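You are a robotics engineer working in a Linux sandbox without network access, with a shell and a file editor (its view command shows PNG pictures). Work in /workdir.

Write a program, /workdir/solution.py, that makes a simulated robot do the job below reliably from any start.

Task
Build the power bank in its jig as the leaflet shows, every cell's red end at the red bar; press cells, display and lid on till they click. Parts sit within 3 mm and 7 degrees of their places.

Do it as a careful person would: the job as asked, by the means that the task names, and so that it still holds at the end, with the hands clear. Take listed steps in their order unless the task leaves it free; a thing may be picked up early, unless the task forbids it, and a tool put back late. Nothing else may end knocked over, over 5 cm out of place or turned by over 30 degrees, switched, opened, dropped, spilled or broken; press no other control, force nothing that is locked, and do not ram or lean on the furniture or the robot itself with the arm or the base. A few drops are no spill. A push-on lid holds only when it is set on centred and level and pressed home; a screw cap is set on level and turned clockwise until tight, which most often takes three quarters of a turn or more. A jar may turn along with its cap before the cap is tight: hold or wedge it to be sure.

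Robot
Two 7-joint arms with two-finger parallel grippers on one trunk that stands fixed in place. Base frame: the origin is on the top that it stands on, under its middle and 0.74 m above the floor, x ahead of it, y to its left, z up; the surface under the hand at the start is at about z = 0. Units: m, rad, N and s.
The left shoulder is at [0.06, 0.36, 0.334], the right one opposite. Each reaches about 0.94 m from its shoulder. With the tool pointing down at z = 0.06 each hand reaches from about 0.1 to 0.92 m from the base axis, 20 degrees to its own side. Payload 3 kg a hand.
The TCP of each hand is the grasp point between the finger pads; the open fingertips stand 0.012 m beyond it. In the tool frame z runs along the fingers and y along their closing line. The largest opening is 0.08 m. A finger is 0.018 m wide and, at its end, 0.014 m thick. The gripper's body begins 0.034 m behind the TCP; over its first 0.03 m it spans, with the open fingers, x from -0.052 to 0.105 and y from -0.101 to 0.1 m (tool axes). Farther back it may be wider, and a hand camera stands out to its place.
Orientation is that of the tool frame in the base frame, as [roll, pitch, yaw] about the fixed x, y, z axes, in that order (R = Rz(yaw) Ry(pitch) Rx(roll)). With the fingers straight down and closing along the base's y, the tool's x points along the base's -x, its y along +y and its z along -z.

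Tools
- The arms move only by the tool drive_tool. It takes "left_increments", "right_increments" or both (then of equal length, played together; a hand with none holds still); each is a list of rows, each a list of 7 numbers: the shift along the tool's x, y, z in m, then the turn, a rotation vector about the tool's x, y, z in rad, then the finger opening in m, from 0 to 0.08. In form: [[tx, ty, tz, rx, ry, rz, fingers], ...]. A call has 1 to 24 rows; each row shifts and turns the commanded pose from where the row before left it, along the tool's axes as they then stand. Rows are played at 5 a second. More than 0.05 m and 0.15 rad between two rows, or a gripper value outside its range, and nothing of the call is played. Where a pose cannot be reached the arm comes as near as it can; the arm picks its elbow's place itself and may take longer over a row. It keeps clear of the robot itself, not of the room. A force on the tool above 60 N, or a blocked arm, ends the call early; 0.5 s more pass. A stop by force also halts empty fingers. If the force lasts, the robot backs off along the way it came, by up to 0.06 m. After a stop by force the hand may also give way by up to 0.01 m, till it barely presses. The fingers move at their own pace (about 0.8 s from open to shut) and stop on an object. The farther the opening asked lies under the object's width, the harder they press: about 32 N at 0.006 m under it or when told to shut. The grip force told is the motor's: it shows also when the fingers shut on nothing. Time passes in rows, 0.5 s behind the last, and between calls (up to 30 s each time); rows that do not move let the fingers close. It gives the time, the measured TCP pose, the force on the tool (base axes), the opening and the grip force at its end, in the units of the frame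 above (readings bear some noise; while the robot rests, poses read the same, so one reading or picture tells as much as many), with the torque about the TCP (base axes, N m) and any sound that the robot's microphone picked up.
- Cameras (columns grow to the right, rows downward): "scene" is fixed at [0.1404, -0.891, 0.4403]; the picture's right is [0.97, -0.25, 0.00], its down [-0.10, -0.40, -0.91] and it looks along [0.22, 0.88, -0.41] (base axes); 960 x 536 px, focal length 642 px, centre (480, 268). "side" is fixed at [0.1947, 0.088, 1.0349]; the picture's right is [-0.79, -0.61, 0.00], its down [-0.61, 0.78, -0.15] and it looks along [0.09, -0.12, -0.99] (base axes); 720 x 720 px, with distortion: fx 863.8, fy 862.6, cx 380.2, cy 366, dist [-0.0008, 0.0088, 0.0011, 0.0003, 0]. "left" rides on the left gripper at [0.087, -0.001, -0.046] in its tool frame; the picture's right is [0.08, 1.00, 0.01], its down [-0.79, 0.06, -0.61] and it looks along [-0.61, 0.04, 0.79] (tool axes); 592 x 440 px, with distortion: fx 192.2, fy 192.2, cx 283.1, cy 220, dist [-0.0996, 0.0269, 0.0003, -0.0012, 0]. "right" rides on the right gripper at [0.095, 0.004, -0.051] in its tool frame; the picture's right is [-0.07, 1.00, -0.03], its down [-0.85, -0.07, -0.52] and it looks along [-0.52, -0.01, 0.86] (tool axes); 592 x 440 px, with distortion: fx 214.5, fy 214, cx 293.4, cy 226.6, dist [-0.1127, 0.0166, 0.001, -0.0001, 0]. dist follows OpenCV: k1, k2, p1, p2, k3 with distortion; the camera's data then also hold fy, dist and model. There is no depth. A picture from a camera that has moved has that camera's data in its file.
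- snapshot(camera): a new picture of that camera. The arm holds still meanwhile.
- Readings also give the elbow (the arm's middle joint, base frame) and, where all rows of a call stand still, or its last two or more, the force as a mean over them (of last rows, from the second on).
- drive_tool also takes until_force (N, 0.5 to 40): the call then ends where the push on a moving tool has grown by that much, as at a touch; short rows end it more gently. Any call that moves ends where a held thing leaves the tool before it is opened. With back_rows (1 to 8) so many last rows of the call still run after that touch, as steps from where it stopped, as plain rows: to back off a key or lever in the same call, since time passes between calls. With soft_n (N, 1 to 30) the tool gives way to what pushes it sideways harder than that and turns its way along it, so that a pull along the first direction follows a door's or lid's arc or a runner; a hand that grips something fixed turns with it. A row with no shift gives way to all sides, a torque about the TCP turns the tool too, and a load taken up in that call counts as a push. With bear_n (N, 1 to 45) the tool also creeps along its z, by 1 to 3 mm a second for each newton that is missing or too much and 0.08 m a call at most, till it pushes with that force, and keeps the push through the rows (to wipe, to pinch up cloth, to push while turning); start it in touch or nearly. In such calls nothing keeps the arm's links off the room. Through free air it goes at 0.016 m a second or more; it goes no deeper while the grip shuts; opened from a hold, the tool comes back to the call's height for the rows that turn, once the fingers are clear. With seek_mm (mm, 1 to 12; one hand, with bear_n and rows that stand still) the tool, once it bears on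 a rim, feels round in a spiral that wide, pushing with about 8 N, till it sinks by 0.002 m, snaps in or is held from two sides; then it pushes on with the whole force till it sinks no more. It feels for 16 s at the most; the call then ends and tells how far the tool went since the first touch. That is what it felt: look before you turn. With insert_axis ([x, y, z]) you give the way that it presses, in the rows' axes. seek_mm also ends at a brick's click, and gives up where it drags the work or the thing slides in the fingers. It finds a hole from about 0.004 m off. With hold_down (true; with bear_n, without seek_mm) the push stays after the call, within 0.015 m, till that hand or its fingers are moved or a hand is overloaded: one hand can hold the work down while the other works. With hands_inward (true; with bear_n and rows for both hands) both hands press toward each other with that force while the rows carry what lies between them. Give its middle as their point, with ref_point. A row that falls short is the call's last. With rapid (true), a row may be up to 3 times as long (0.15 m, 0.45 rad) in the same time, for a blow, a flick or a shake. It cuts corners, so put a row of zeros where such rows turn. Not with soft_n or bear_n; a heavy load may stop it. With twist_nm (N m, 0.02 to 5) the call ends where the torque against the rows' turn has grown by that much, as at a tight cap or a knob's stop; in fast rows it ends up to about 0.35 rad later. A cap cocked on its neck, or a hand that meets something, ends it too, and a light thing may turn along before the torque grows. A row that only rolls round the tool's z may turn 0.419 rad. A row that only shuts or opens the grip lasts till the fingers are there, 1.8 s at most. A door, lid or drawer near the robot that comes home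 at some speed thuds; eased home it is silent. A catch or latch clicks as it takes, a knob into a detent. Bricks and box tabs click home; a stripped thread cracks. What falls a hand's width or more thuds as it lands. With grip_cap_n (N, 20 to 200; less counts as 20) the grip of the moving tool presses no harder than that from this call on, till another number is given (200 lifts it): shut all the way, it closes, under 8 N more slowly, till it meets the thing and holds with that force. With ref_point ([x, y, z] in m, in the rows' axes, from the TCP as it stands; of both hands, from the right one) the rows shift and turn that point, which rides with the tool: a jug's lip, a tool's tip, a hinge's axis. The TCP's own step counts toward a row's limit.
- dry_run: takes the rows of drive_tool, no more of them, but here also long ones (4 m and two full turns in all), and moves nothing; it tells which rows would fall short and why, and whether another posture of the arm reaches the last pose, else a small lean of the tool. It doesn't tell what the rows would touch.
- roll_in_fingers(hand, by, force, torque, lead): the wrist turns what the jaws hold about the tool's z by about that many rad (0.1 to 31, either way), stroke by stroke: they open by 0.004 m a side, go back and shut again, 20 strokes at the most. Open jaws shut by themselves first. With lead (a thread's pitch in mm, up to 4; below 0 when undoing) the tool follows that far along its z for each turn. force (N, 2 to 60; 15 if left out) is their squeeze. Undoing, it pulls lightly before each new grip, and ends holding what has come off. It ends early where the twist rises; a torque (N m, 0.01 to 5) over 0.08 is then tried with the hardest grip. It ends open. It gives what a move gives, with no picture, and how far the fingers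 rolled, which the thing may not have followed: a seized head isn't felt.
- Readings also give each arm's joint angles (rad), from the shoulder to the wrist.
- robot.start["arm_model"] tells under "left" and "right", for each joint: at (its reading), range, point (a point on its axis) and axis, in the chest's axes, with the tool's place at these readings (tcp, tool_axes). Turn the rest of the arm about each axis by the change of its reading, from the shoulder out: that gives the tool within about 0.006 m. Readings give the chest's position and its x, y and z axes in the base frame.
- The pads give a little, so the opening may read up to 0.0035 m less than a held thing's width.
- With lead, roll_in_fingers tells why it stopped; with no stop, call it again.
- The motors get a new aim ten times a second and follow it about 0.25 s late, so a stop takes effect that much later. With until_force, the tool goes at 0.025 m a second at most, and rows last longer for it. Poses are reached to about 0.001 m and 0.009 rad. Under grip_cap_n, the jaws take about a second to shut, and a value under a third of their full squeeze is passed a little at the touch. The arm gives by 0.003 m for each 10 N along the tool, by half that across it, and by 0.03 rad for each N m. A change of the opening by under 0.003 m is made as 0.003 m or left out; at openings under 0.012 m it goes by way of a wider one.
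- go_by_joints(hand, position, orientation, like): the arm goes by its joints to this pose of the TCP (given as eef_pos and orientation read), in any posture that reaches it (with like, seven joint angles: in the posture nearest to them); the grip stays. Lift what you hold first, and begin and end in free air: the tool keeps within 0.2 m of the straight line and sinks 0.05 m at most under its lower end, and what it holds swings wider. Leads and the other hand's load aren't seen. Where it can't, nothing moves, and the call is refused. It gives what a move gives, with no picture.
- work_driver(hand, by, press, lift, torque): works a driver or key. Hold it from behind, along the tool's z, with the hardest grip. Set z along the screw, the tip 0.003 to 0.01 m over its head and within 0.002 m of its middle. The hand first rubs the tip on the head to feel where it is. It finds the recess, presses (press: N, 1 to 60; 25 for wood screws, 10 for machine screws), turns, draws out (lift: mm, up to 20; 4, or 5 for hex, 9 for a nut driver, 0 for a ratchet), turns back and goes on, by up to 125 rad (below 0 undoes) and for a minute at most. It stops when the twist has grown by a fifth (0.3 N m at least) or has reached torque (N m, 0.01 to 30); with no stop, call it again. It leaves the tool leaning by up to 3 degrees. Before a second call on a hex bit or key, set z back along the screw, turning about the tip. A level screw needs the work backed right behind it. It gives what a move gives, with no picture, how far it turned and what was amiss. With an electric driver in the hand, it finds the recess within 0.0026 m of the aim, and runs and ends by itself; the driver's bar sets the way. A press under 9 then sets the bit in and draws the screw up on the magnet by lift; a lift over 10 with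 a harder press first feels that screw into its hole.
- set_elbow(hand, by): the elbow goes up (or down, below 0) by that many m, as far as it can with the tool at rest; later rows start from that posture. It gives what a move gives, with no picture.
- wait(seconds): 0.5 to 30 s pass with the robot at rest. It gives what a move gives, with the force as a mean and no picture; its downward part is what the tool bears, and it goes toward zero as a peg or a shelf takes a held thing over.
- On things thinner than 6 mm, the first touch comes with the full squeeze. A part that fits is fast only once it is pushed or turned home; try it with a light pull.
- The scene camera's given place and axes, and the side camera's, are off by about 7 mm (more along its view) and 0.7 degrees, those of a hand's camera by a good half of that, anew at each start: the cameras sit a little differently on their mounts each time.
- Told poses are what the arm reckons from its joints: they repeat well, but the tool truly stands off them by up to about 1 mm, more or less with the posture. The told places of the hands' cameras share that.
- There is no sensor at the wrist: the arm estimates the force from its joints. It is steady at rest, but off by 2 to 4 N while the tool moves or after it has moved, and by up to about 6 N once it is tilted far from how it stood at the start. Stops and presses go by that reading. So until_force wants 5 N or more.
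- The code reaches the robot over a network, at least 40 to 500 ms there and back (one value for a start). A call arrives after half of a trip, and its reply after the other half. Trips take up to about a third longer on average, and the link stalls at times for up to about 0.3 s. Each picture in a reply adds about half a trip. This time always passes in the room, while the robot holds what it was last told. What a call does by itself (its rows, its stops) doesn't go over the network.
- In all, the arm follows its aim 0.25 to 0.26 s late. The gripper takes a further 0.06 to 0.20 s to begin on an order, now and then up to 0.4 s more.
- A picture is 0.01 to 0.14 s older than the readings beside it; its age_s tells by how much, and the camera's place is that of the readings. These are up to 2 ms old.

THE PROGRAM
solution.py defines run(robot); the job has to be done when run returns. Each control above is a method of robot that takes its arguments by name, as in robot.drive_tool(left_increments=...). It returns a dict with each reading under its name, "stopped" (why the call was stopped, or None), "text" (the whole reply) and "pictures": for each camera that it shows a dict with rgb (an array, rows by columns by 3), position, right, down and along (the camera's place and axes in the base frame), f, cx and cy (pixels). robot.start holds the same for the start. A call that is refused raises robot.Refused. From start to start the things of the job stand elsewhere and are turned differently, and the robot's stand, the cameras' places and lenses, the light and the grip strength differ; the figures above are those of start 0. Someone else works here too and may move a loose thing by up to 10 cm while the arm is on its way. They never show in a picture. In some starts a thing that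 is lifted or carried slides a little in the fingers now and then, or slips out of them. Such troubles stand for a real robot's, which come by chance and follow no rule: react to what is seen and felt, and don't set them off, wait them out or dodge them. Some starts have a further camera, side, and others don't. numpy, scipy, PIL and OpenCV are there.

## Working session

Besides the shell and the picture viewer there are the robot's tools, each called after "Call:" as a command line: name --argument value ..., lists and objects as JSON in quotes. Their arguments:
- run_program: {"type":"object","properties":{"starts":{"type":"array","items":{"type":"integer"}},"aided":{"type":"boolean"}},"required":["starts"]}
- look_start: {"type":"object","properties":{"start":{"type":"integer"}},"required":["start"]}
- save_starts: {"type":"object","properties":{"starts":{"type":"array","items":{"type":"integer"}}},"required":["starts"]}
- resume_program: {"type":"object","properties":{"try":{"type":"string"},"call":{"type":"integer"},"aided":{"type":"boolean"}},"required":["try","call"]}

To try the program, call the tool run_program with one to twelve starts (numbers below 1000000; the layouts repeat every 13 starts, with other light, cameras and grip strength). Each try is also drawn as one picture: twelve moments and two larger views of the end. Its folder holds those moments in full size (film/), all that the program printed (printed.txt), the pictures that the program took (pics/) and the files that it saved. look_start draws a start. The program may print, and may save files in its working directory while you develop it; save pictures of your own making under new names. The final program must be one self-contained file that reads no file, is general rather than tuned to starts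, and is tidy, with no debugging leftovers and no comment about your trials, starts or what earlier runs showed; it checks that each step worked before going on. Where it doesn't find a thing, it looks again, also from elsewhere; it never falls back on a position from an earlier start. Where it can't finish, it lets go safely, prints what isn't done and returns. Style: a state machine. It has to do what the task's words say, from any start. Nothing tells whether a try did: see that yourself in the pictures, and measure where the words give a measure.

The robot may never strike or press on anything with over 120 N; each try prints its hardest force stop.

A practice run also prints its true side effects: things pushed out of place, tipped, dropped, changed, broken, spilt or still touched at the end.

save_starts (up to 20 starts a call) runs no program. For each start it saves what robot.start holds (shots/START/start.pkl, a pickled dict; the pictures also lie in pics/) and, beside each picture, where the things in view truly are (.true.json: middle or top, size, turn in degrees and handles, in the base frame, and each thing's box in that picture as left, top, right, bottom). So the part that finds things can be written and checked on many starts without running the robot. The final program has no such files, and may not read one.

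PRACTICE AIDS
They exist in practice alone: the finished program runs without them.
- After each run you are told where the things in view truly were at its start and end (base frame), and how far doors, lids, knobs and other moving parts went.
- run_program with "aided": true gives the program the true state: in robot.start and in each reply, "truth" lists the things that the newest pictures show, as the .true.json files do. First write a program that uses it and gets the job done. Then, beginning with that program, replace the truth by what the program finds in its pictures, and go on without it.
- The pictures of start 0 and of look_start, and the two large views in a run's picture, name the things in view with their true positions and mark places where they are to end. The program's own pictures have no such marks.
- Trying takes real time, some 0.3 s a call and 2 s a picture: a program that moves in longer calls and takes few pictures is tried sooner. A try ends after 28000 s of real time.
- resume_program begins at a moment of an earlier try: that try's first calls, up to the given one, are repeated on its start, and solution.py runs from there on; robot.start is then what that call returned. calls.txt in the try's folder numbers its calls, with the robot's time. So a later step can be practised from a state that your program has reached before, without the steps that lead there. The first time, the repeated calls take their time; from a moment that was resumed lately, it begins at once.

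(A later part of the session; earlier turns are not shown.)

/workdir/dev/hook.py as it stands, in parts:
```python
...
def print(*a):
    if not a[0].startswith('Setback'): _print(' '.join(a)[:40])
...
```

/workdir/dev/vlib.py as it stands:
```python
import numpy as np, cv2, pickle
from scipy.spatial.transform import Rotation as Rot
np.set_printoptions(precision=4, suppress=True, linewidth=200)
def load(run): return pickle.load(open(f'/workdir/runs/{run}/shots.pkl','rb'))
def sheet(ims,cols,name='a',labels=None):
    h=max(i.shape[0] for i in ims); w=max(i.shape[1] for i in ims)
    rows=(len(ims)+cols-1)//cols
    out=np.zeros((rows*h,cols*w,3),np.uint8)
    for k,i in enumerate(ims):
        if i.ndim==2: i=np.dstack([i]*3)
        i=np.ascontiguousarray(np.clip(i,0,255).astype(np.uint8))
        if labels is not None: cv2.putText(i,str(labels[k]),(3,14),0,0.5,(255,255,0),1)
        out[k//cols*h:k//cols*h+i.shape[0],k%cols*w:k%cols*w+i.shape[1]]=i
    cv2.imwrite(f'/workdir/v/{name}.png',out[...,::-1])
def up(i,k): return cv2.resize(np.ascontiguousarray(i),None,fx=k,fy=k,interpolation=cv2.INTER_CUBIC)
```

View /workdir/v/b.png

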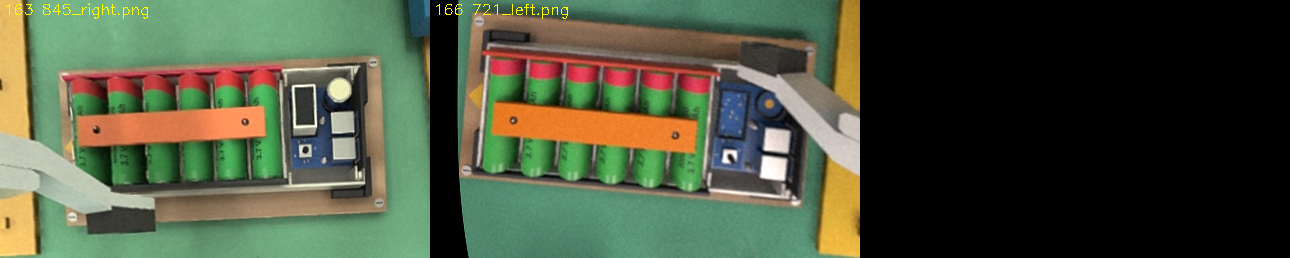

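Call:
run_program --starts '[167,168,169,170,171,175,177,178]'

```text
start 167: the program ran to its end; ended at 892 s after 721 calls; force stops 0; side effects: none; picture: runs/041_start167/film.png
truly, at the start (base frame, m): power bank shell middle [0.397, 0.016, 0.005], turned -94.0 degrees; red contact bar middle [0.463, 0.221, 0.006], turned -88.0 degrees; black contact bar middle [0.424, 0.22, 0.006], turned -88.0 degrees; power bank board middle [0.371, -0.157, 0.01], turned -88.0 degrees; port plate middle [0.244, -0.174, 0.008], turned 2.0 degrees; cell strap middle [0.302, -0.204, 0.006], turned -88.0 degrees; lamp reflector middle [0.163, 0.02, -0.001], turned 74.0 degrees; power button middle [0.323, -0.316, 0.001], turned -66.0 degrees; round cell middle [0.449, 0.36, 0.003], turned -162.0 degrees; round cell middle [0.355, 0.219, 0.007], turned -88.0 degrees; round cell middle [0.356, 0.168, 0.007], turned -88.0 degrees; round cell middle [0.29, 0.291, 0.007], turned 5.0 degrees; round cell middle [0.112, 0.11, 0.003], turned -16.0 degrees; round cell middle [0.258, 0.165, 0.007], turned -88.0 degrees; charge display middle [0.362, -0.353, -0.001], turned -120.0 degrees; power bank lid middle [0.453, -0.199, 0.019], turned -88.0 degrees
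truly, at the end (base frame, m): power bank shell middle [0.292, 0.006, 0.013], turned -88.0 degrees; red contact bar middle [0.325, 0.03, 0.012], turned -89.0 degrees; black contact bar middle [0.258, 0.028, 0.012], turned -88.0 degrees; power bank board middle [0.294, -0.06, 0.016], turned -90.0 degrees; port plate middle [0.295, -0.083, 0.014], turned -88.0 degrees; cell strap middle [0.293, 0.03, 0.023], turned -88.0 degrees; lamp reflector middle [0.31, -0.07, 0.017], turned 165.0 degrees; power button middle [0.279, -0.049, 0.022], turned 25.0 degrees; round cell middle [0.291, 0.041, 0.013], turned -88.0 degrees; round cell middle [0.291, 0.063, 0.013], turned -89.0 degrees; round cell middle [0.29, 0.084, 0.013], turned -88.0 degrees; round cell middle [0.293, -0.003, 0.013], turned -89.0 degrees; round cell middle [0.293, -0.025, 0.013], turned -88.0 degrees; round cell middle [0.292, 0.019, 0.013], turned -89.0 degrees; charge display middle [0.302, -0.049, 0.017], turned -89.0 degrees; power bank lid middle [0.292, 0.006, 0.028], turned -88.0 degrees

start 168: the program ran to its end; ended at 1210 s after 965 calls; force stops 0; side effects: none; picture: runs/041_start168/film.png
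truly, at the start (base frame, m): power bank shell middle [0.424, -0.042, 0.009], turned -93.0 degrees; red contact bar middle [0.398, 0.198, 0.01], turned -81.0 degrees; black contact bar middle [0.359, 0.192, 0.01], turned -81.0 degrees; power bank board middle [0.391, -0.264, 0.014], turned -82.0 degrees; port plate middle [0.267, -0.294, 0.012], turned 8.0 degrees; cell strap middle [0.328, -0.317, 0.01], turned -82.0 degrees; lamp reflector middle [0.353, -0.44, 0.003], turned 93.0 degrees; power button middle [0.171, -0.243, 0.005], turned -107.0 degrees; round cell middle [0.284, 0.233, 0.011], turned -81.0 degrees; round cell middle [0.291, 0.182, 0.011], turned -81.0 degrees; round cell middle [0.234, 0.121, 0.011], turned 91.0 degrees; round cell middle [0.187, 0.218, 0.011], turned -81.0 degrees; round cell middle [0.095, 0.112, 0.007], turned -133.0 degrees; round cell middle [0.18, -0.154, 0.007], turned 156.0 degrees; charge display middle [0.335, -0.242, 0.007], turned 34.0 degrees; power bank lid middle [0.52, -0.371, 0.015], turned 7.0 degrees
truly, at the end (base frame, m): power bank shell middle [0.299, -0.08, 0.017], turned -84.0 degrees; red contact bar middle [0.33, -0.055, 0.016], turned -84.0 degrees; black contact bar middle [0.264, -0.061, 0.016], turned -84.0 degrees; power bank board middle [0.306, -0.146, 0.019], turned -84.0 degrees; port plate middle [0.309, -0.168, 0.018], turned -84.0 degrees; cell strap middle [0.297, -0.056, 0.027], turned -84.0 degrees; lamp reflector middle [0.322, -0.155, 0.021], turned -161.0 degrees; power button middle [0.289, -0.137, 0.026], turned -37.0 degrees; round cell middle [0.293, -0.024, 0.017], turned -84.0 degrees; round cell middle [0.291, -0.003, 0.017], turned -84.0 degrees; round cell middle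 [0.302, -0.111, 0.017], turned -85.0 degrees; round cell middle [0.298, -0.067, 0.017], turned -84.0 degrees; round cell middle [0.3, -0.089, 0.017], turned -84.0 degrees; round cell middle [0.296, -0.046, 0.017], turned -84.0 degrees; charge display middle [0.312, -0.134, 0.021], turned 96.0 degrees; power bank lid middle [0.299, -0.08, 0.032], turned -84.0 degrees
Setback: the right arm was stopped: stopped in row 4 (right hand): the held thing left the tool; the commanded pose is now the measured one
Setback: the strap isn't where it was

start 169: the program ran to its end; ended at 966 s after 792 calls; force stops 0; side effects: none; picture: runs/041_start169/film.png
truly, at the start (base frame, m): power bank shell middle [0.453, -0.061, 0.011], turned -91.0 degrees; red contact bar middle [0.451, 0.163, 0.012], turned -84.0 degrees; black contact bar middle [0.412, 0.158, 0.012], turned -84.0 degrees; power bank board middle [0.391, -0.222, 0.016], turned -84.0 degrees; port plate middle [0.264, -0.249, 0.014], turned 6.0 degrees; cell strap middle [0.325, -0.274, 0.012], turned -84.0 degrees; lamp reflector middle [0.248, -0.212, 0.009], turned 105.0 degrees; power button middle [0.35, -0.374, 0.007], turned 166.0 degrees; round cell middle [0.392, 0.309, 0.009], turned -90.0 degrees; round cell middle [0.343, 0.151, 0.013], turned -84.0 degrees; round cell middle [0.402, 0.039, 0.009], turned 116.0 degrees; round cell middle [0.232, 0.288, 0.009], turned 134.0 degrees; round cell middle [0.245, 0.14, 0.013], turned -84.0 degrees; round cell middle [0.209, 0.057, 0.013], turned 17.0 degrees; charge display middle [0.344, -0.456, 0.005], turned 12.0 degrees; power bank lid middle [0.282, -0.073, 0.022], turned -166.0 degrees
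truly, at the end (base frame, m): power bank shell middle [0.299, -0.065, 0.019], turned -84.0 degrees; red contact bar middle [0.33, -0.038, 0.018], turned -84.0 degrees; black contact bar middle [0.263, -0.045, 0.018], turned -84.0 degrees; power bank board middle [0.306, -0.131, 0.022], turned -85.0 degrees; port plate middle [0.309, -0.154, 0.02], turned -84.0 degrees; cell strap middle [0.297, -0.042, 0.029], turned -84.0 degrees; lamp reflector middle [0.324, -0.14, 0.023], turned -109.0 degrees; power button middle [0.29, -0.121, 0.028], turned -180.0 degrees; round cell middle [0.293, -0.008, 0.019], turned -84.0 degrees; round cell middle [0.291, 0.014, 0.019], turned -84.0 degrees; round cell middle [0.3, -0.074, 0.019], turned -84.0 degrees; round cell middle [0.302, -0.095, 0.019], turned -84.0 degrees; round cell middle [0.298, -0.052, 0.019], turned -84.0 degrees; round cell middle [0.295, -0.03, 0.019], turned -84.0 degrees; charge display middle [0.313, -0.119, 0.023], turned 96.0 degrees; power bank lid middle [0.299, -0.065, 0.035], turned -84.0 degrees

start 170: the program ran to its end; ended at 2402 s after 2138 calls; force stops 0; side effects: none; picture: runs/041_start170/film.png
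truly, at the start (base frame, m): power bank shell middle [0.413, -0.166, 0.006], turned -88.0 degrees; red contact bar middle [0.466, 0.049, 0.007], turned -87.0 degrees; black contact bar middle [0.425, 0.046, 0.007], turned -86.0 degrees; power bank board middle [0.381, -0.331, 0.011], turned -86.0 degrees; port plate middle [0.248, -0.352, 0.009], turned 4.0 degrees; cell strap middle [0.31, -0.382, 0.007], turned -86.0 degrees; lamp reflector middle [0.078, -0.225, 0.0], turned 49.0 degrees; power button middle [0.229, -0.523, 0.002], turned -3.0 degrees; round cell middle [0.255, 0.192, 0.004], turned 142.0 degrees; round cell middle [0.352, 0.042, 0.008], turned -86.0 degrees; round cell middle [0.481, -0.023, 0.008], turned -13.0 degrees; round cell middle [0.144, -0.067, 0.004], turned 138.0 degrees; round cell middle [0.249, 0.036, 0.008], turned -86.0 degrees; round cell middle [0.236, -0.043, 0.008], turned 105.0 degrees; charge display middle [0.228, -0.224, 0.0], turned -178.0 degrees; power bank lid middle [0.491, -0.47, 0.015], turned -6.0 degrees
truly, at the end (base frame, m): power bank shell middle [0.296, -0.172, 0.015], turned -86.0 degrees; red contact bar middle [0.331, -0.145, 0.014], turned -86.0 degrees; black contact bar middle [0.26, -0.149, 0.014], turned -86.0 degrees; power bank board middle [0.301, -0.24, 0.017], turned -85.0 degrees; port plate middle [0.303, -0.265, 0.016], turned -86.0 degrees; cell strap middle [0.296, -0.146, 0.025], turned 94.0 degrees; lamp reflector middle [0.319, -0.249, 0.019], turned 82.0 degrees; power button middle [0.284, -0.23, 0.024], turned 74.0 degrees; round cell middle [0.298, -0.204, 0.014], turned -87.0 degrees; round cell middle [0.291, -0.089, 0.014], turned -86.0 degrees; round cell middle [0.296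, -0.158, 0.014], turned -86.0 degrees; round cell middle [0.294, -0.135, 0.014], turned -87.0 degrees; round cell middle [0.293, -0.112, 0.014], turned -86.0 degrees; round cell middle [0.297, -0.181, 0.014], turned -86.0 degrees; charge display middle [0.308, -0.228, 0.019], turned 95.0 degrees; power bank lid middle [0.296, -0.172, 0.03], turned -86.0 degrees
Setback: the reflector isn't where it was
Setback: the reflector isn't where it was
Setback: the reflector isn't where it was
Setback: the reflector is the other way up
Setback: the reflector isn't where it was
Setback: the reflector isn't where it was
Setback: the lid is the other way round
Setback: no reflector is in sight

start 171: the program ran to its end; ended at 1037 s after 817 calls; force stops 0; side effects: none; picture: runs/041_start171/film.png
truly, at the start (base frame, m): power bank shell middle [0.463, 0.022, 0.008], turned -101.0 degrees; red contact bar middle [0.515, 0.235, 0.009], turned -94.0 degrees; black contact bar middle [0.477, 0.238, 0.009], turned -94.0 degrees; power bank board middle [0.38, -0.129, 0.012], turned -100.0 degrees; port plate middle [0.256, -0.121, 0.011], turned -10.0 degrees; cell strap middle [0.306, -0.16, 0.009], turned -100.0 degrees; lamp reflector middle [0.408, -0.3, 0.002], turned 50.0 degrees; power button middle [0.124, -0.074, 0.003], turned 153.0 degrees; round cell middle [0.321, 0.386, 0.006], turned -108.0 degrees; round cell middle [0.41, 0.243, 0.01], turned -94.0 degrees; round cell middle [0.407, 0.193, 0.01], turned -94.0 degrees; round cell middle [0.159, 0.243, 0.006], turned 33.0 degrees; round cell middle [0.249, 0.226, 0.008], turned -76.0 degrees; round cell middle [0.214, 0.134, 0.006], turned -150.0 degrees; charge display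 middle [0.551, -0.24, 0.002], turned 17.0 degrees; power bank lid middle [0.317, -0.308, 0.013], turned 62.0 degrees
truly, at the end (base frame, m): power bank shell middle [0.33, 0.037, 0.015], turned -94.0 degrees; red contact bar middle [0.364, 0.058, 0.015], turned -94.0 degrees; black contact bar middle [0.299, 0.062, 0.015], turned -94.0 degrees; power bank board middle [0.326, -0.026, 0.018], turned -94.0 degrees; port plate middle [0.325, -0.049, 0.016], turned -94.0 degrees; cell strap middle [0.331, 0.06, 0.025], turned -93.0 degrees; lamp reflector middle [0.341, -0.037, 0.019], turned 66.0 degrees; power button middle [0.311, -0.014, 0.024], turned 138.0 degrees; round cell middle [0.329, 0.029, 0.015], turned -93.0 degrees; round cell middle [0.333, 0.092, 0.015], turned -94.0 degrees; round cell middle [0.334, 0.113, 0.015], turned -93.0 degrees; round cell middle [0.328, 0.008, 0.015], turned -93.0 degrees; round cell middle [0.331, 0.05, 0.015], turned -94.0 degrees; round cell middle [0.332, 0.071, 0.015], turned -94.0 degrees; charge display middle [0.334, -0.016, 0.02], turned 86.0 degrees; power bank lid middle [0.33, 0.037, 0.03], turned -94.0 degrees
Setback: the left hand has no clear way

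start 175: the program ran to its end; ended at 1500 s after 1134 calls; force stops 0; side effects: none; picture: runs/041_start175/film.png
truly, at the start (base frame, m): power bank shell middle [0.446, -0.065, 0.002], turned -98.0 degrees; red contact bar middle [0.462, 0.194, 0.003], turned -102.0 degrees; black contact bar middle [0.421, 0.203, 0.003], turned -102.0 degrees; power bank board middle [0.354, -0.207, 0.007], turned -97.0 degrees; port plate middle [0.217, -0.204, 0.005], turned -7.0 degrees; cell strap middle [0.273, -0.245, 0.003], turned -97.0 degrees; lamp reflector middle [0.31, -0.155, 0.004], turned 81.0 degrees; power button middle [0.158, -0.399, -0.003], turned -121.0 degrees; round cell middle [0.315, 0.28, 0.004], turned -10.0 degrees; round cell middle [0.349, 0.218, 0.004], turned -102.0 degrees; round cell middle [0.393, 0.047, 0.0], turned -28.0 degrees; round cell middle [0.287, 0.324, 0.003], turned 20.0 degrees; round cell middle [0.172, 0.245, 0.002], turned 84.0 degrees; round cell middle [0.192, 0.121, 0.0], turned 126.0 degrees; charge display middle [0.13, -0.055, -0.005], turned 85.0 degrees; power bank lid middle [0.375, -0.397, 0.011], turned 71.0 degrees
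truly, at the end (base frame, m): power bank shell middle [0.299, -0.036, 0.011], turned -97.0 degrees; red contact bar middle [0.338, -0.016, 0.01], turned -97.0 degrees; black contact bar middle [0.267, -0.006, 0.01], turned -97.0 degrees; power bank board middle [0.292, -0.105, 0.013], turned -97.0 degrees; port plate middle [0.288, -0.13, 0.011], turned -97.0 degrees; cell strap middle [0.303, -0.01, 0.021], turned -97.0 degrees; lamp reflector middle [0.308, -0.118, 0.015], turned 75.0 degrees; round cell middle [0.301, -0.022, 0.01], turned 83.0 degrees; round cell middle [0.307, 0.024, 0.01], turned -97.0 degrees; round cell middle [0.309, 0.047, 0.01], turned -97.0 degrees; round cell middle [0.295, -0.068, 0.01], turned -97.0 degrees; round cell middle [0.298, -0.045, 0.01], turned -97.0 degrees; round cell middle [0.304, 0.001, 0.01], turned 83.0 degrees; charge display middle [0.301, -0.094, 0.015], turned 84.0 degrees; power bank lid middle [0.299, -0.036, 0.026], turned -97.0 degrees; shield can middle [0.34, 0.462, 0.003], turned -100.0 degrees
Setback: the right arm was stopped: stopped in row 12 (right hand): the arm was blocked (arm near the robot's body); the commanded pose is now the measured one
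Setback: the button isn't where it was
Setback: the right arm was stopped: stopped in row 1 (right hand): the held thing left the tool; the commanded pose is now the measured one

start 177: the program ran to its end; ended at 1057 s after 872 calls; force stops 0; side effects: none; picture: runs/041_start177/film.png
truly, at the start (base frame, m): power bank shell middle [0.457, -0.075, 0.008], turned -90.0 degrees; red contact bar middle [0.525, 0.123, 0.009], turned -95.0 degrees; black contact bar middle [0.483, 0.127, 0.009], turned -95.0 degrees; power bank board middle [0.383, -0.238, 0.013], turned -95.0 degrees; port plate middle [0.245, -0.24, 0.011], turned -5.0 degrees; cell strap middle [0.303, -0.279, 0.009], turned -95.0 degrees; lamp reflector middle [0.434, -0.415, 0.001], turned -93.0 degrees; power button middle [0.548, -0.295, 0.003], turned -126.0 degrees; round cell middle [0.464, 0.271, 0.005], turned 48.0 degrees; round cell middle [0.409, 0.134, 0.01], turned -95.0 degrees; round cell middle [0.404, 0.079, 0.01], turned -95.0 degrees; round cell middle [0.337, 0.289, 0.005], turned -75.0 degrees; round cell middle [0.123, 0.15, 0.005], turned 18.0 degrees; round cell middle [0.172, 0.07, 0.005], turned 18.0 degrees; power bank lid middle [0.26, -0.411, 0.014], turned -57.0 degrees; leaflet middle [0.643, 0.011, 0.129], turned -94.0 degrees
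truly, at the end (base frame, m): power bank shell middle [0.323, -0.07, 0.016], turned -95.0 degrees; red contact bar middle [0.361, -0.049, 0.015], turned -95.0 degrees; black contact bar middle [0.29, -0.041, 0.015], turned -95.0 degrees; power bank board middle [0.318, -0.14, 0.019], turned -95.0 degrees; port plate middle [0.315, -0.165, 0.017], turned -95.0 degrees; cell strap middle [0.326, -0.045, 0.027], turned -95.0 degrees; lamp reflector middle [0.334, -0.153, 0.021], turned -17.0 degrees; power button middle [0.301, -0.127, 0.026], turned -121.0 degrees; round cell middle [0.326, -0.032, 0.016], turned -95.0 degrees; round cell middle [0.328, -0.009, 0.016], turned -95.0 degrees; round cell middle [0.33, 0.014, 0.016], turned -95.0 degrees; round cell middle [0.322, -0.079, 0.016], turned -95.0 degrees; round cell middle [0.32, -0.102, 0.016], turned -96.0 degrees; round cell middle [0.324, -0.056, 0.016], turned -95.0 degrees; power bank lid middle [0.323, -0.07, 0.032], turned -95.0 degrees; phone battery middle [0.361, 0.505, 0.01], turned -95.0 degrees

start 178: the program ran to its end; ended at 1095 s after 750 calls; force stops 0; side effects: none; picture: runs/041_start178/film.png
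truly, at the start (base frame, m): power bank shell middle [0.156, 0.014, 0.008], turned 102.0 degrees; red contact bar middle [0.447, 0.232, 0.009], turned -86.0 degrees; black contact bar middle [0.408, 0.229, 0.009], turned -86.0 degrees; power bank board middle [0.374, -0.151, 0.013], turned -86.0 degrees; port plate middle [0.249, -0.173, 0.011], turned 4.0 degrees; cell strap middle [0.308, -0.2, 0.009], turned -86.0 degrees; lamp reflector middle [0.4, -0.337, 0.002], turned -111.0 degrees; power button middle [0.392, 0.076, 0.004], turned 106.0 degrees; round cell middle [0.389, 0.372, 0.006], turned -42.0 degrees; round cell middle [0.34, 0.224, 0.01], turned -86.0 degrees; round cell middle [0.333, 0.152, 0.01], turned 96.0 degrees; round cell middle [0.278, 0.373, 0.006], turned -43.0 degrees; round cell middle [0.143, 0.2, 0.006], turned -167.0 degrees; round cell middle [0.247, 0.166, 0.01], turned -86.0 degrees; charge display middle [0.181, -0.285, 0.002], turned 130.0 degrees; power bank lid middle [0.459, -0.28, 0.017], turned 9.0 degrees
truly, at the end (base frame, m): power bank shell middle [0.288, 0.009, 0.016], turned -85.0 degrees; red contact bar middle [0.32, 0.035, 0.015], turned -86.0 degrees; black contact bar middle [0.253, 0.03, 0.015], turned -86.0 degrees; power bank board middle [0.294, -0.055, 0.019], turned -86.0 degrees; port plate middle [0.295, -0.078, 0.017], turned -86.0 degrees; cell strap middle [0.286, 0.032, 0.026], turned -85.0 degrees; lamp reflector middle [0.311, -0.064, 0.02], turned -117.0 degrees; power button middle [0.278, -0.045, 0.025], turned 100.0 degrees; round cell middle [0.282, 0.087, 0.016], turned -86.0 degrees; round cell middle [0.284, 0.065, 0.016], turned -85.0 degrees; round cell middle [0.289, 0.001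, 0.016], turned -86.0 degrees; round cell middle [0.287, 0.022, 0.016], turned -86.0 degrees; round cell middle [0.291, -0.021, 0.016], turned -84.0 degrees; round cell middle [0.285, 0.044, 0.016], turned -86.0 degrees; charge display middle [0.301, -0.044, 0.02], turned 95.0 degrees; power bank lid middle [0.288, 0.009, 0.031], turned -86.0 degrees
```

```bash
cd /workdir; cd dev; python t105.py 041 -8 167:292,6 168:299,-80 169:299,-65 170:296,-172 171:330,37 175:299,-36 177:323,-70 178:288,9
python - <<'EOF'
import glob,json,numpy as np
for r,a in(('175',-75),('170',-230)):
  F=sorted(glob.glob(f'/workdir/runs/041_start{r}/pics/*.json'),key=lambda f:int(f.split('/')[-1].split('_')[0]))
  print(r,len(F),' '.join(f"{f.split('/')[-1].split('.')[0].replace('_right','r').replace('_left','l')}{tuple(int(1000*x) for x in json.load(open(f))['position'])}".replace(' ','') for f in F[a:]))
EOF
```

```text
None
175 233 824r(139,-98,128) 835l(164,-21,134) 838l(240,-59,133) 845r(225,-94,190) 848r(150,-19,190) 851r(112,-78,189) 854r(149,-169,190) 857r(395,-384,220) 860r(395,-224,220) 863r(396,-64,220) 866r(246,-34,219) 869r(225,-144,220) 872r(326,-265,220) 875r(324,-394,220) 880l(394,355,219) 883l(395,195,219) 886l(395,35,218) 890l(245,5,218) 893l(224,115,219) 896l(325,236,218) 899l(324,365,220) 905r(439,-420,135) 908r(307,-372,135) 911r(342,-448,119) 915r(342,-455,102) 920r(145,-37,119) 927r(449,-397,189) 930r(375,-321,190) 934r(300,-397,189) 937r(375,-472,189) 940r(370,-411,100) 943r(314,-356,100) 946r(263,-371,100) 949r(315,-466,100) 972r(338,-476,134) 975r(292,-345,134) 979r(240,-430,70) 983r(241,-431,56) 1001r(329,34,204) 1007l(517,132,144) 1009l(494,89,119) 1011l(480,62,104) 1015l(475,52,99) 1036l(235,10,55) 1059l(308,3,134) 1062l(267,-130,134) 1068r(237,-1,134) 1071r(182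,25,134) 1075r(208,119,56) 1080r(207,113,37) 1091r(245,20,190) 1094r(169,95,190) 1097r(94,20,190) 1100r(169,-54,190) 1103r(370,-340,220) 1106r(370,-179,220) 1109r(370,-19,220) 1112r(220,9,220) 1115r(200,-100,220) 1118r(301,-219,220) 1121r(300,-349,221) 1126l(369,400,220) 1129l(369,240,219) 1132l(370,80,219) 1135l(219,49,219) 1138l(200,159,219) 1141l(299,280,220) 1145l(298,410,220) 1151r(235,-2,135) 1154r(181,25,135) 1159r(207,118,57) 1165r(206,112,43) 1170r(283,-133,94) 1187r(368,-44,135) 1190r(266,-13,135)
170 282 198r(301,-242,139) 204l(395,44,139) 208l(535,52,140) 212l(453,190,82) 216l(452,191,70) 221l(317,-2,103) 228l(382,-154,139) 232l(243,-162,139) 236l(354,41,139) 239l(494,49,139) 242l(415,132,81) 247l(415,132,70) 251l(250,-63,102) 260l(207,-165,139) 263l(347,-157,139) 270r(311,-334,139) 273r(451,-326,139) 276r(382,-432,88) 280r(383,-433,75) 285r(303,-344,102) 306r(320,-273,139) 309r(278,-139,139) 313r(242,-282,139) 317r(267,-283,259) 321r(358,-340,44) 325r(352,-341,31) 330r(314,-370,61) 337r(231,-223,140) 340r(370,-214,139) 347l(421,46,139) 350l(281,37,138) 353l(341,128,82) 358l(343,128,68) 362l(282,-3,106) 379l(364,-127,139) 382l(224,-135,139) 387l(178,31,139) 390l(318,39,139) 393l(239,121,83) 397l(240,121,69) 401l(284,-27,107) 418l(364,-138,139) 421l(224,-146,139) 427l(286,-7,140) 430l(329,3,190) 433l(222,-134,50) 437l(221,-130,36) 441l(285,-48,106) 461l(365,-149,139) 464l(226,-157,140) 468l(429,-71,139) 471l(458,36,139) 476l(395,-6,83) 480l(396,-6,72) 484l(286,-73,109) 501l(226,-170,139) 504l(366,-160,139) 508l(302,-25,139) 512l(167,-61,139) 517l(259,-126,83) 521l(260,-126,68) 526l(288,-95,106) 544l(366,-171,140) 547l(227,-181,140) 551l(255,70,190) 555l(298,206,139) 558l(339,129,51) 562l(336,132,36) 567l(289,-119,108) 586l(367,-184,139) 589l(227,-192,139) 597r(378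,-377,138) 600r(238,-386,139) 603r(301,-336,115) 607r(302,-331,106) 612r(303,-197,142) 620r(366,-155,139) 624r(226,-162,139) 638l(222,-153,140) 642l(226,-293,140) 648l(140,-229,71) 652l(141,-230,61) 656l(297,-143,97) 676l(372,-194,139) 679l(231,-205,139) 745l(170,-191,139) 749l(71,-175,139) 754l(73,-122,37) 763r(154,-223,193) 766r(113,-126,194) 769r(116,-139,193) 772r(162,-187,193) 776r(265,-49,153) 779r(253,-36,153) 782r(86,-175,223) 785r(215,-108,224) 1063l(145,-233,190) 1066l(70,-166,141) 1086l(90,-124,39) 1094r(154,-225,193) 1097r(112,-127,193) 1100r(116,-139,194) 1103r(162,-186,194) 1107r(265,-48,156) 1110r(254,-36,156) 1113r(86,-174,227) 1116r(215,-107,226) 1120r(147,-98,189) 1123r(170,-207,138) 1126r(48,-229,124) 1131r(154,-225,193) 1135r(112,-127,193) 1138r(115,-140,193) 1141r(160,-187,193) 1144r(265,-48,155) 1147r(253,-36,155) 1150r(86,-174,225) 1153r(215,-107,226) 1213r(165,-212,138) 1216r(153,-94,189) 1220r(67,-239,131) 1323l(148,-231,189) 1326l(73,-171,140) 1345l(83,-123,38) 1353r(154,-225,193) 1356r(113,-126,193) 1359r(116,-139,193) 1362r(162,-186,193) 1365r(266,-48,156) 1369r(254,-36,156) 1372r(86,-174,226) 1375r(216,-107,226) 1722l(139,-196,139) 1725l(117,-164,139) 1746r(154,-225,193) 1749r(112,-126,193) 1752r(116,-140,193) 1755r(162,-187,193) 1758r(396,-355,219) 1761r(396,-194,219) 1764r(397,-35,219) 1767r(247,-4,219) 1770r(227,-114,218) 1773r(327,-234,219) 1776r(326,-364,219) 1782l(385,347,219) 1785l(397,225,220) 1788l(397,64,219) 1791l(247,34,219) 1794l(226,143,220) 1797l(326,265,220) 1800l(322,355,220) 1806r(484,-539,139) 1809r(499,-400,139) 1812r(579,-489,101) 1832r(395,-383,219) 1835r(396,-223,219) 1838r(396,-63,220) 1841r(246,-32,221) 1844r(226,-144,220) 1847r(326,-263,220) 1850r(325,-393,219) 1855l(394,355,219) 1859l(396,195,219) 1862l(397,35,219)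 1865l(247,5,220) 1868l(226,114,220) 1871l(325,235,220) 1874l(325,364,220) 1880r(482,-538,138) 1884r(498,-400,139) 1887r(577,-487,100) 1892r(578,-486,87) 1896r(420,-244,100) 1917r(546,-433,194) 1920r(491,-393,194) 1923r(417,-469,194) 1926r(491,-543,195) 1929r(355,-343,219) 1932r(354,-184,219) 1935r(354,-24,219) 1938r(203,5,219) 1941r(184,-104,219) 1944r(285,-224,219) 1947r(285,-354,220) 1952l(348,356,220) 1955l(354,235,219) 1958l(355,76,219) 1961l(204,46,219) 1964l(184,156,219) 1967l(284,275,220) 1970l(289,265,220) 1977r(385,-343,219) 1980r(385,-183,219) 1984r(384,-24,219) 1987r(234,4,219) 1990r(214,-105,219) 1993r(315,-224,219) 1996r(315,-354,219) 2001l(374,357,220) 2004l(384,236,219) 2007l(384,76,218) 2010l(235,45,219) 2013l(214,156,219) 2016l(314,276,220) 2020l(313,406,220) 2075r(166,-212,139) 2078r(151,-96,188) 2082r(67,-242,120) 2087r(61,-245,112) 2091r(315,-277,148) 2100r(315,-277,149) 2109r(315,-276,149) 2119r(316,-276,150) 2129r(374,-230,139) 2132r(239,-192,139) 2137r(274,-471,139) 2140r(181,-575,139) 2143r(180,-486,106) 2147r(177,-484,94) 2152r(231,-271,137) 2160r(329,-258,139) 2163r(249,-143,139) 2167r(342,-159,139) 2170r(481,-152,139) 2173r(421,-244,95) 2177r(421,-244,76) 2181r(306,-260,127) 2201r(226,-176,138) 2204r(367,-166,139)
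```

View /workdir/v/a.png

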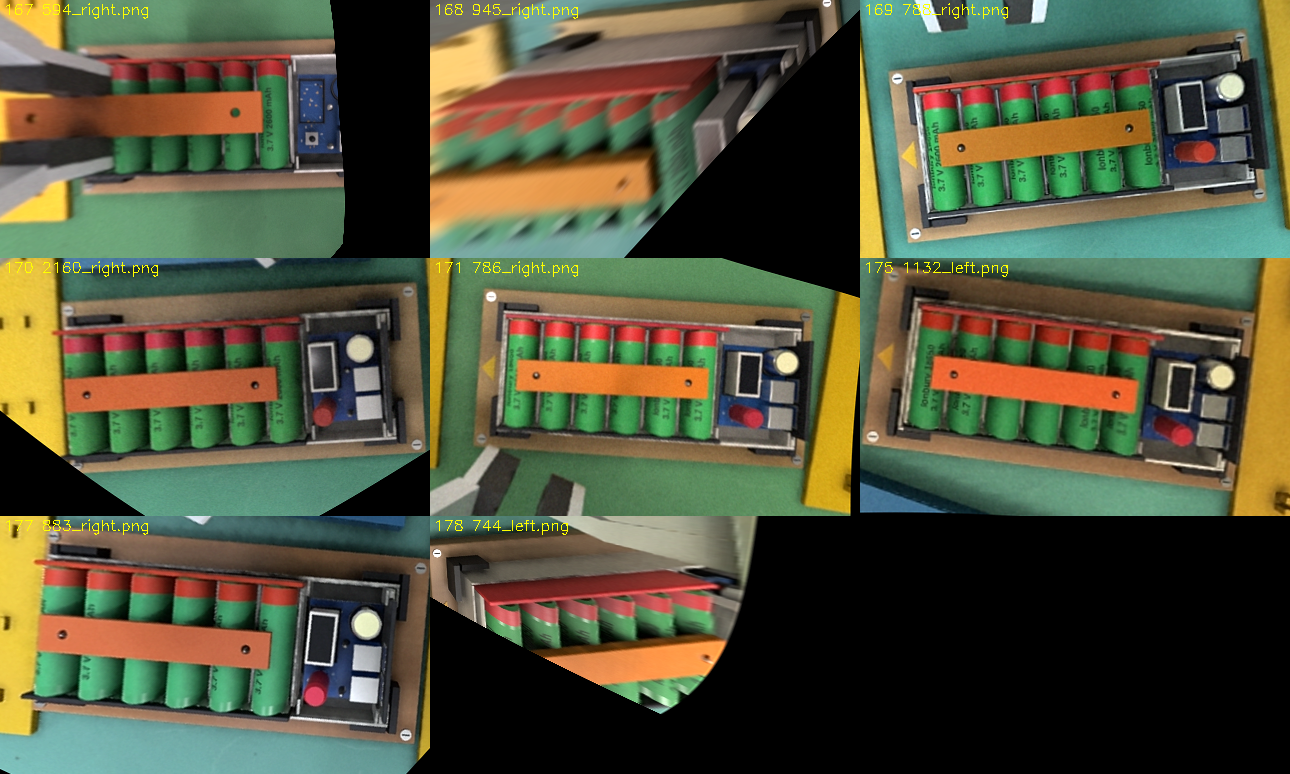

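View /workdir/runs/041_start175/film.png

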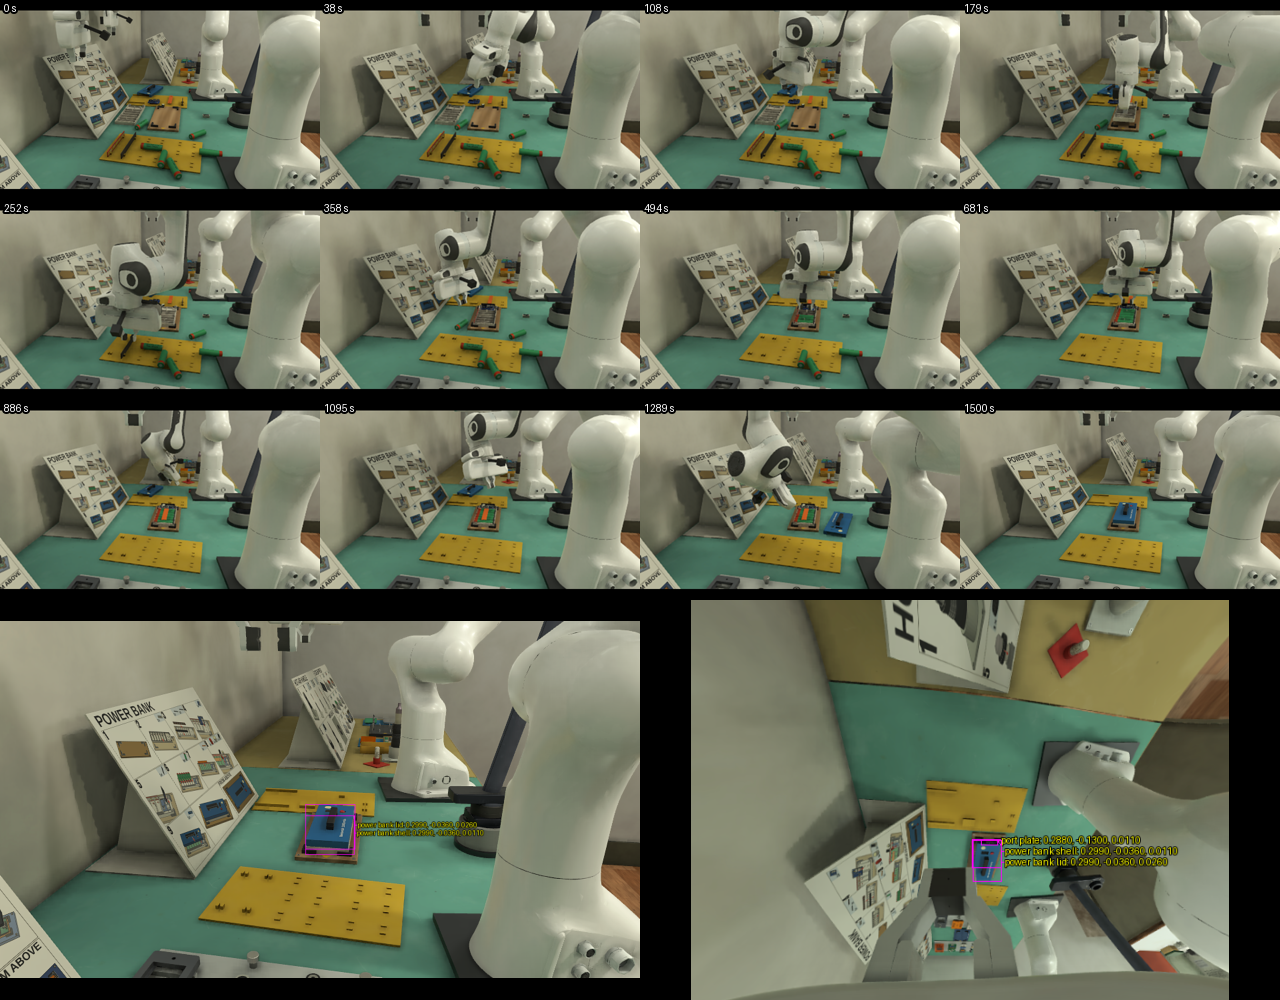

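```bash
cd /workdir/dev && cat > t106.py <<'EOF'
# crops round a point in final-build pictures: t106.py cols RUN:pic,pic:x,y,z:mm ...
import sys,glob,json,numpy as np,cv2
from vlib import sheet
ims=[];L=[];n=300
for a in sys.argv[2:]:
    run,pics,c,mm=a.split(':'); c=np.array(eval(c))/1000
    for p in pics.split(','):
        f=glob.glob(f'/workdir/runs/{run}/pics/{int(p):03d}_*.png')[0]; j=json.load(open(f[:-3]+'json')); im=cv2.imread(f)[...,::-1].copy()
        R=np.array([j['right'],j['down'],j['along']]); q=(c-j['position'])@R.T; K=np.array([[j['f'],0,j['cx']],[0,j['fy'],j['cy']],[0,0,1]])
        uv=cv2.projectPoints(q[None],np.zeros(3),np.zeros(3),K,np.array(j['dist'],float))[0].ravel(); k=n/(2*j['f']*float(mm)/1000/np.linalg.norm(q))
        o=cv2.warpAffine(im,np.array([[k,0,n/2-k*uv[0]],[0,k,n/2-k*uv[1]]]),(n,n),flags=cv2.INTER_CUBIC)
        ims.append(np.clip(o*(240/max(1,np.percentile(o,99.5))),0,255).astype(np.uint8)); L.append(run[-3:]+' '+p)
sheet(ims,int(sys.argv[1]),labels=L)
EOF
python t106.py 4 041_start175:1059,1062,1187,1190:276,-92,28:28 041_start170:745,749,754,1086,1126,1220,2082,2087:78,-225,3:40
python - <<'EOF'
import glob,json,numpy as np
F=sorted(glob.glob(f'/workdir/runs/041_start175/pics/*.json'),key=lambda f:int(f.split('/')[-1].split('_')[0]))
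print(' '.join(f"{f.split('/')[-1].split('.')[0].replace('_right','r').replace('_left','l')}{tuple(int(1000*x) for x in json.load(open(f))['position'])}".replace(' ','') for f in F[-105:-73]))
EOF
```

```text
649l(230,-15,135) 652l(370,-31,135) 656l(200,-61,135) 659l(139,-32,135) 662l(136,-2,110) 666l(136,2,102) 670l(309,-39,139) 691l(369,-73,135) 694l(230,-56,135) 700r(380,-169,134) 703r(243,-144,133) 707r(291,-239,78) 711r(291,-239,68) 715r(277,-198,98) 723r(369,-97,135) 726r(235,-56,135) 730r(199,-206,254) 733r(213,-330,135) 760r(232,-399,190) 763r(189,-251,190) 766r(186,-206,190) 769r(220,-264,189) 773r(212,-399,151) 776r(172,-308,151) 779r(163,-274,152) 782r(198,-320,152) 807r(177,-258,255) 810r(229,-257,185) 814r(157,-424,118) 819r(148,-424,109) 824r(139,-98,128) 835l(164,-21,134)
```

View /workdir/v/a.png

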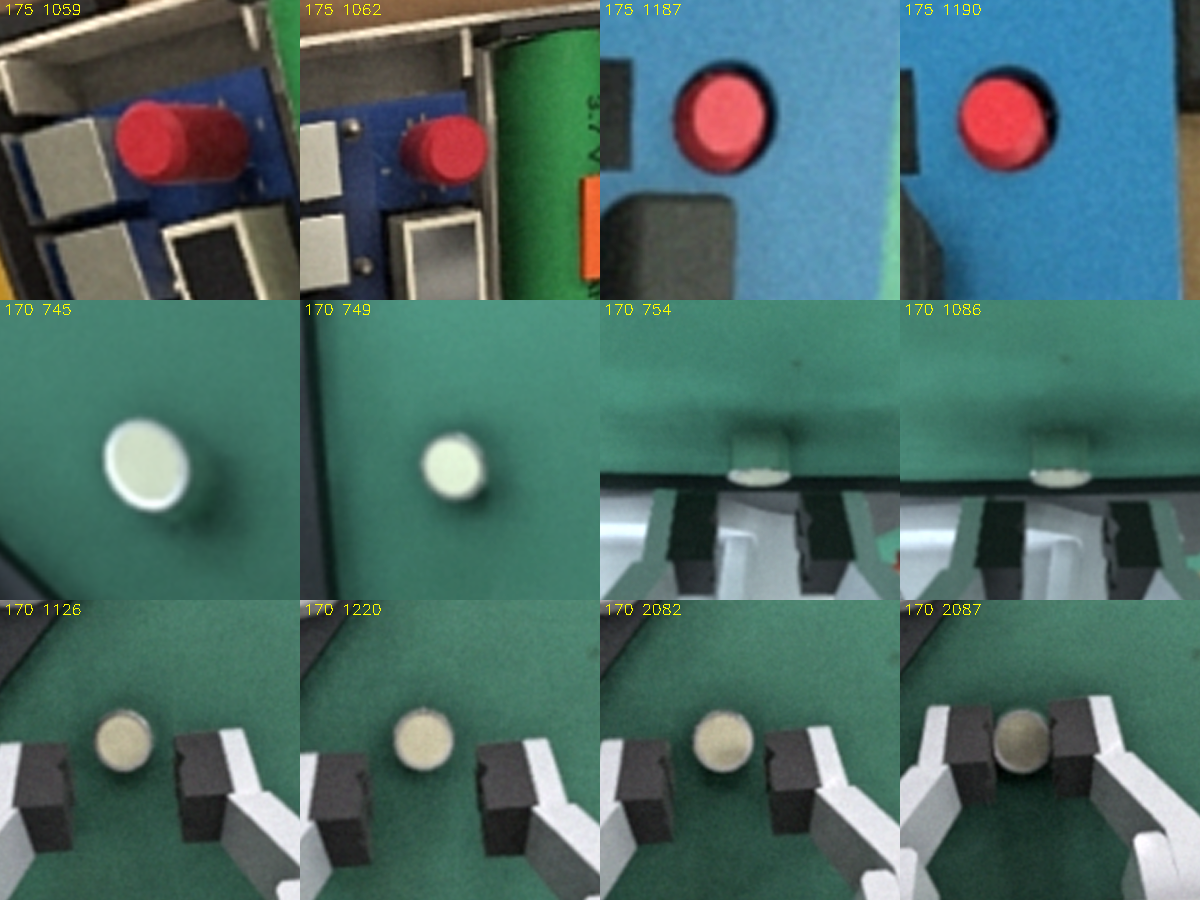

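```bash
cd /workdir/dev; sed -n 775,800p ../runs/041_start175/calls.txt | tr '\n' ';'; python - <<'EOF'
import cv2,glob
from vlib import sheet
N=[814,819,824,835,838,845]
sheet([cv2.resize(cv2.imread(glob.glob(f'/workdir/runs/041_start175/pics/{n}_*.png')[0])[...,::-1],None,fx=.75,fy=.75) for n in N],3,labels=list(map(str,N)))
EOF
grep -n "^def agreement" -A14 ../src/*.py | cut -d- -f3-; grep -n "^class Edges" -A50 ../src/c_vision.py | cut -d- -f2-
```

```text
775 1029.2 s drive_tool;776 1030.5 s dry_run;777 1035.1 s drive_tool;778 1035.2 s dry_run;779 1035.4 s dry_run;780 1039.7 s drive_tool;781 1039.8 s snapshot;782 1040.0 s dry_run;783 1041.5 s drive_tool;784 1041.6 s snapshot;785 1043.2 s drive_tool;786 1043.2 s dry_run;787 1043.3 s dry_run;788 1047.1 s drive_tool;789 1047.2 s dry_run;790 1051.7 s drive_tool;791 1051.8 s snapshot;792 1051.9 s dry_run;793 1054.7 s drive_tool;794 1054.8 s snapshot;795 1054.9 s dry_run;796 1057.3 s drive_tool;797 1057.4 s snapshot;798 1057.5 s dry_run;799 1060.3 s drive_tool;800 1060.4 s snapshot;../src/c_vision.py:260:def agreement(thing, views, others=()):
    """The share of the thing's visible edge points that the pictures bear out, and how many there are."""
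    found = [agrees for view in views for agrees in Edges(thing, view, 2, others).agree()]
    return sum(found) / (len(found) + 2), len(found)


def slide(thing, views, steps, others=(), blur=0):
    """Nudges the thing by that one of the steps at which its edges show best. Coarse steps want blurred pictures."""
    total = np.zeros(len(steps))
    for view in views:
        found = edges_in_view(thing, view, others)
        point, colour, pixel, across = (column[::1 + len(column) // 70 if blur else 1] for column in found)
        placed = thing.place(point)
        moves = [np.broadcast_to(way, placed.shape) for way in (X, Y, Z)]
        moves += [np.cross(way, placed - thing.pose[:3, 3]) for way in (X, Y, Z)]
200:class Edges:
    """A thing's edge points as a picture shows them, each looked for within reach px of where it should be."""

    def __init__(self, thing, view, reach, others=()):
        self.thing, self.view = thing, view
        self.point, self.colour, pixel, across = edges_in_view(thing, view, others)
        self.count, self.contrast, self.plane = len(pixel), np.zeros(0), np.zeros((0, 3))
        if self.count:
            along = across[:, ::-1] * (-1, 1)
            offset = self.search(pixel, along, across, reach + 2 * thing.shape.glints)
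            pixel = pixel + (offset - thing.shape.glints * np.median(offset).clip(-1.5, 3))[:, None] * across
            plane = np.cross(view.rays(pixel), view.rays(pixel + along))
            self.plane = plane / (dot(plane, view.rays(pixel + across)) + 1e-12)[:, None]

    def search(self, pixel, along, across, reach):
        """Offsets of the edges: the face's colour picks each one, and the step in colour there pins it down."""
        offsets = np.arange(-round(2 * reach) - 6, round(2 * reach) + 7) / 2
        line = pixel[:, None] + offsets[:, None] * across[:, None]
        rgb = sum(self.view.colours(line + aside * along[:, None]) for aside in (-0.7, 0, 0.7)) / 3
        each = np.arange(self.count)
        tint = tints(rgb, self.view.rig)[self.colour, each]
        drop = (tint[:, :-6] + tint[:, 1:-5] - tint[:, 5:-1] - tint[:, 6:])[:, 3:-3] / 2
        best = np.argmax(drop * np.exp(-0.5 * (offsets[6:-6] / reach) ** 2), 1) + 6
        inside, outside = rgb[each, best - 3], rgb[each, best + 3]
        self.contrast = drop[each, best - 6] / (np.maximum(inside, outside).max(-1) + 25)
        rgb = np.maximum(rgb, 0) ** GAMMA
        change = rgb[each, best - 3] - rgb[each, best + 3]
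        change = change + 2 * change.mean(-1, keepdims=True)
        slope = np.pad(dot(rgb[:, :-2] - rgb[:, 2:], change[:, None]), ((0, 0), (1, 1)))
        best = best + np.argmax(slope[each[:, None], best[:, None] + np.arange(-2, 3)], 1) - 2
        before, peak, after = (slope[each, best + k] for k in (-1, 0, 1))
        self.contrast[(before > peak) | (after > peak)] = 0
        return offsets[best] + np.clip(0.25 * (after - before) / np.maximum(2 * peak - before - after, 1e-6), -0.5, 0.5)

    def errors(self):
        """For each point: how many px it lies off its edge, how that grows with its place, and the place."""
        placed = self.thing.place(self.point)
        sight = placed - self.view.eye
        distance = np.linalg.norm(sight, axis=1, keepdims=True)
        gradient = self.plane @ self.view.pose[:3, :3].T / distance
        return dot(gradient, sight), gradient, placed

    def weights(self, error, tolerance):
        trust = np.clip((self.contrast - FAINT / 2) / (3 * FAINT), 0, 1)
        return trust / (1 + (error / tolerance) ** 2) ** 2 / EDGE_DOUBT ** 2

    def agree(self, tolerance=0.8):
        return (np.abs(self.errors()[0]) < tolerance) & (self.contrast > FAINT)


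def sensitivity(gradient, placed, pivot):
```

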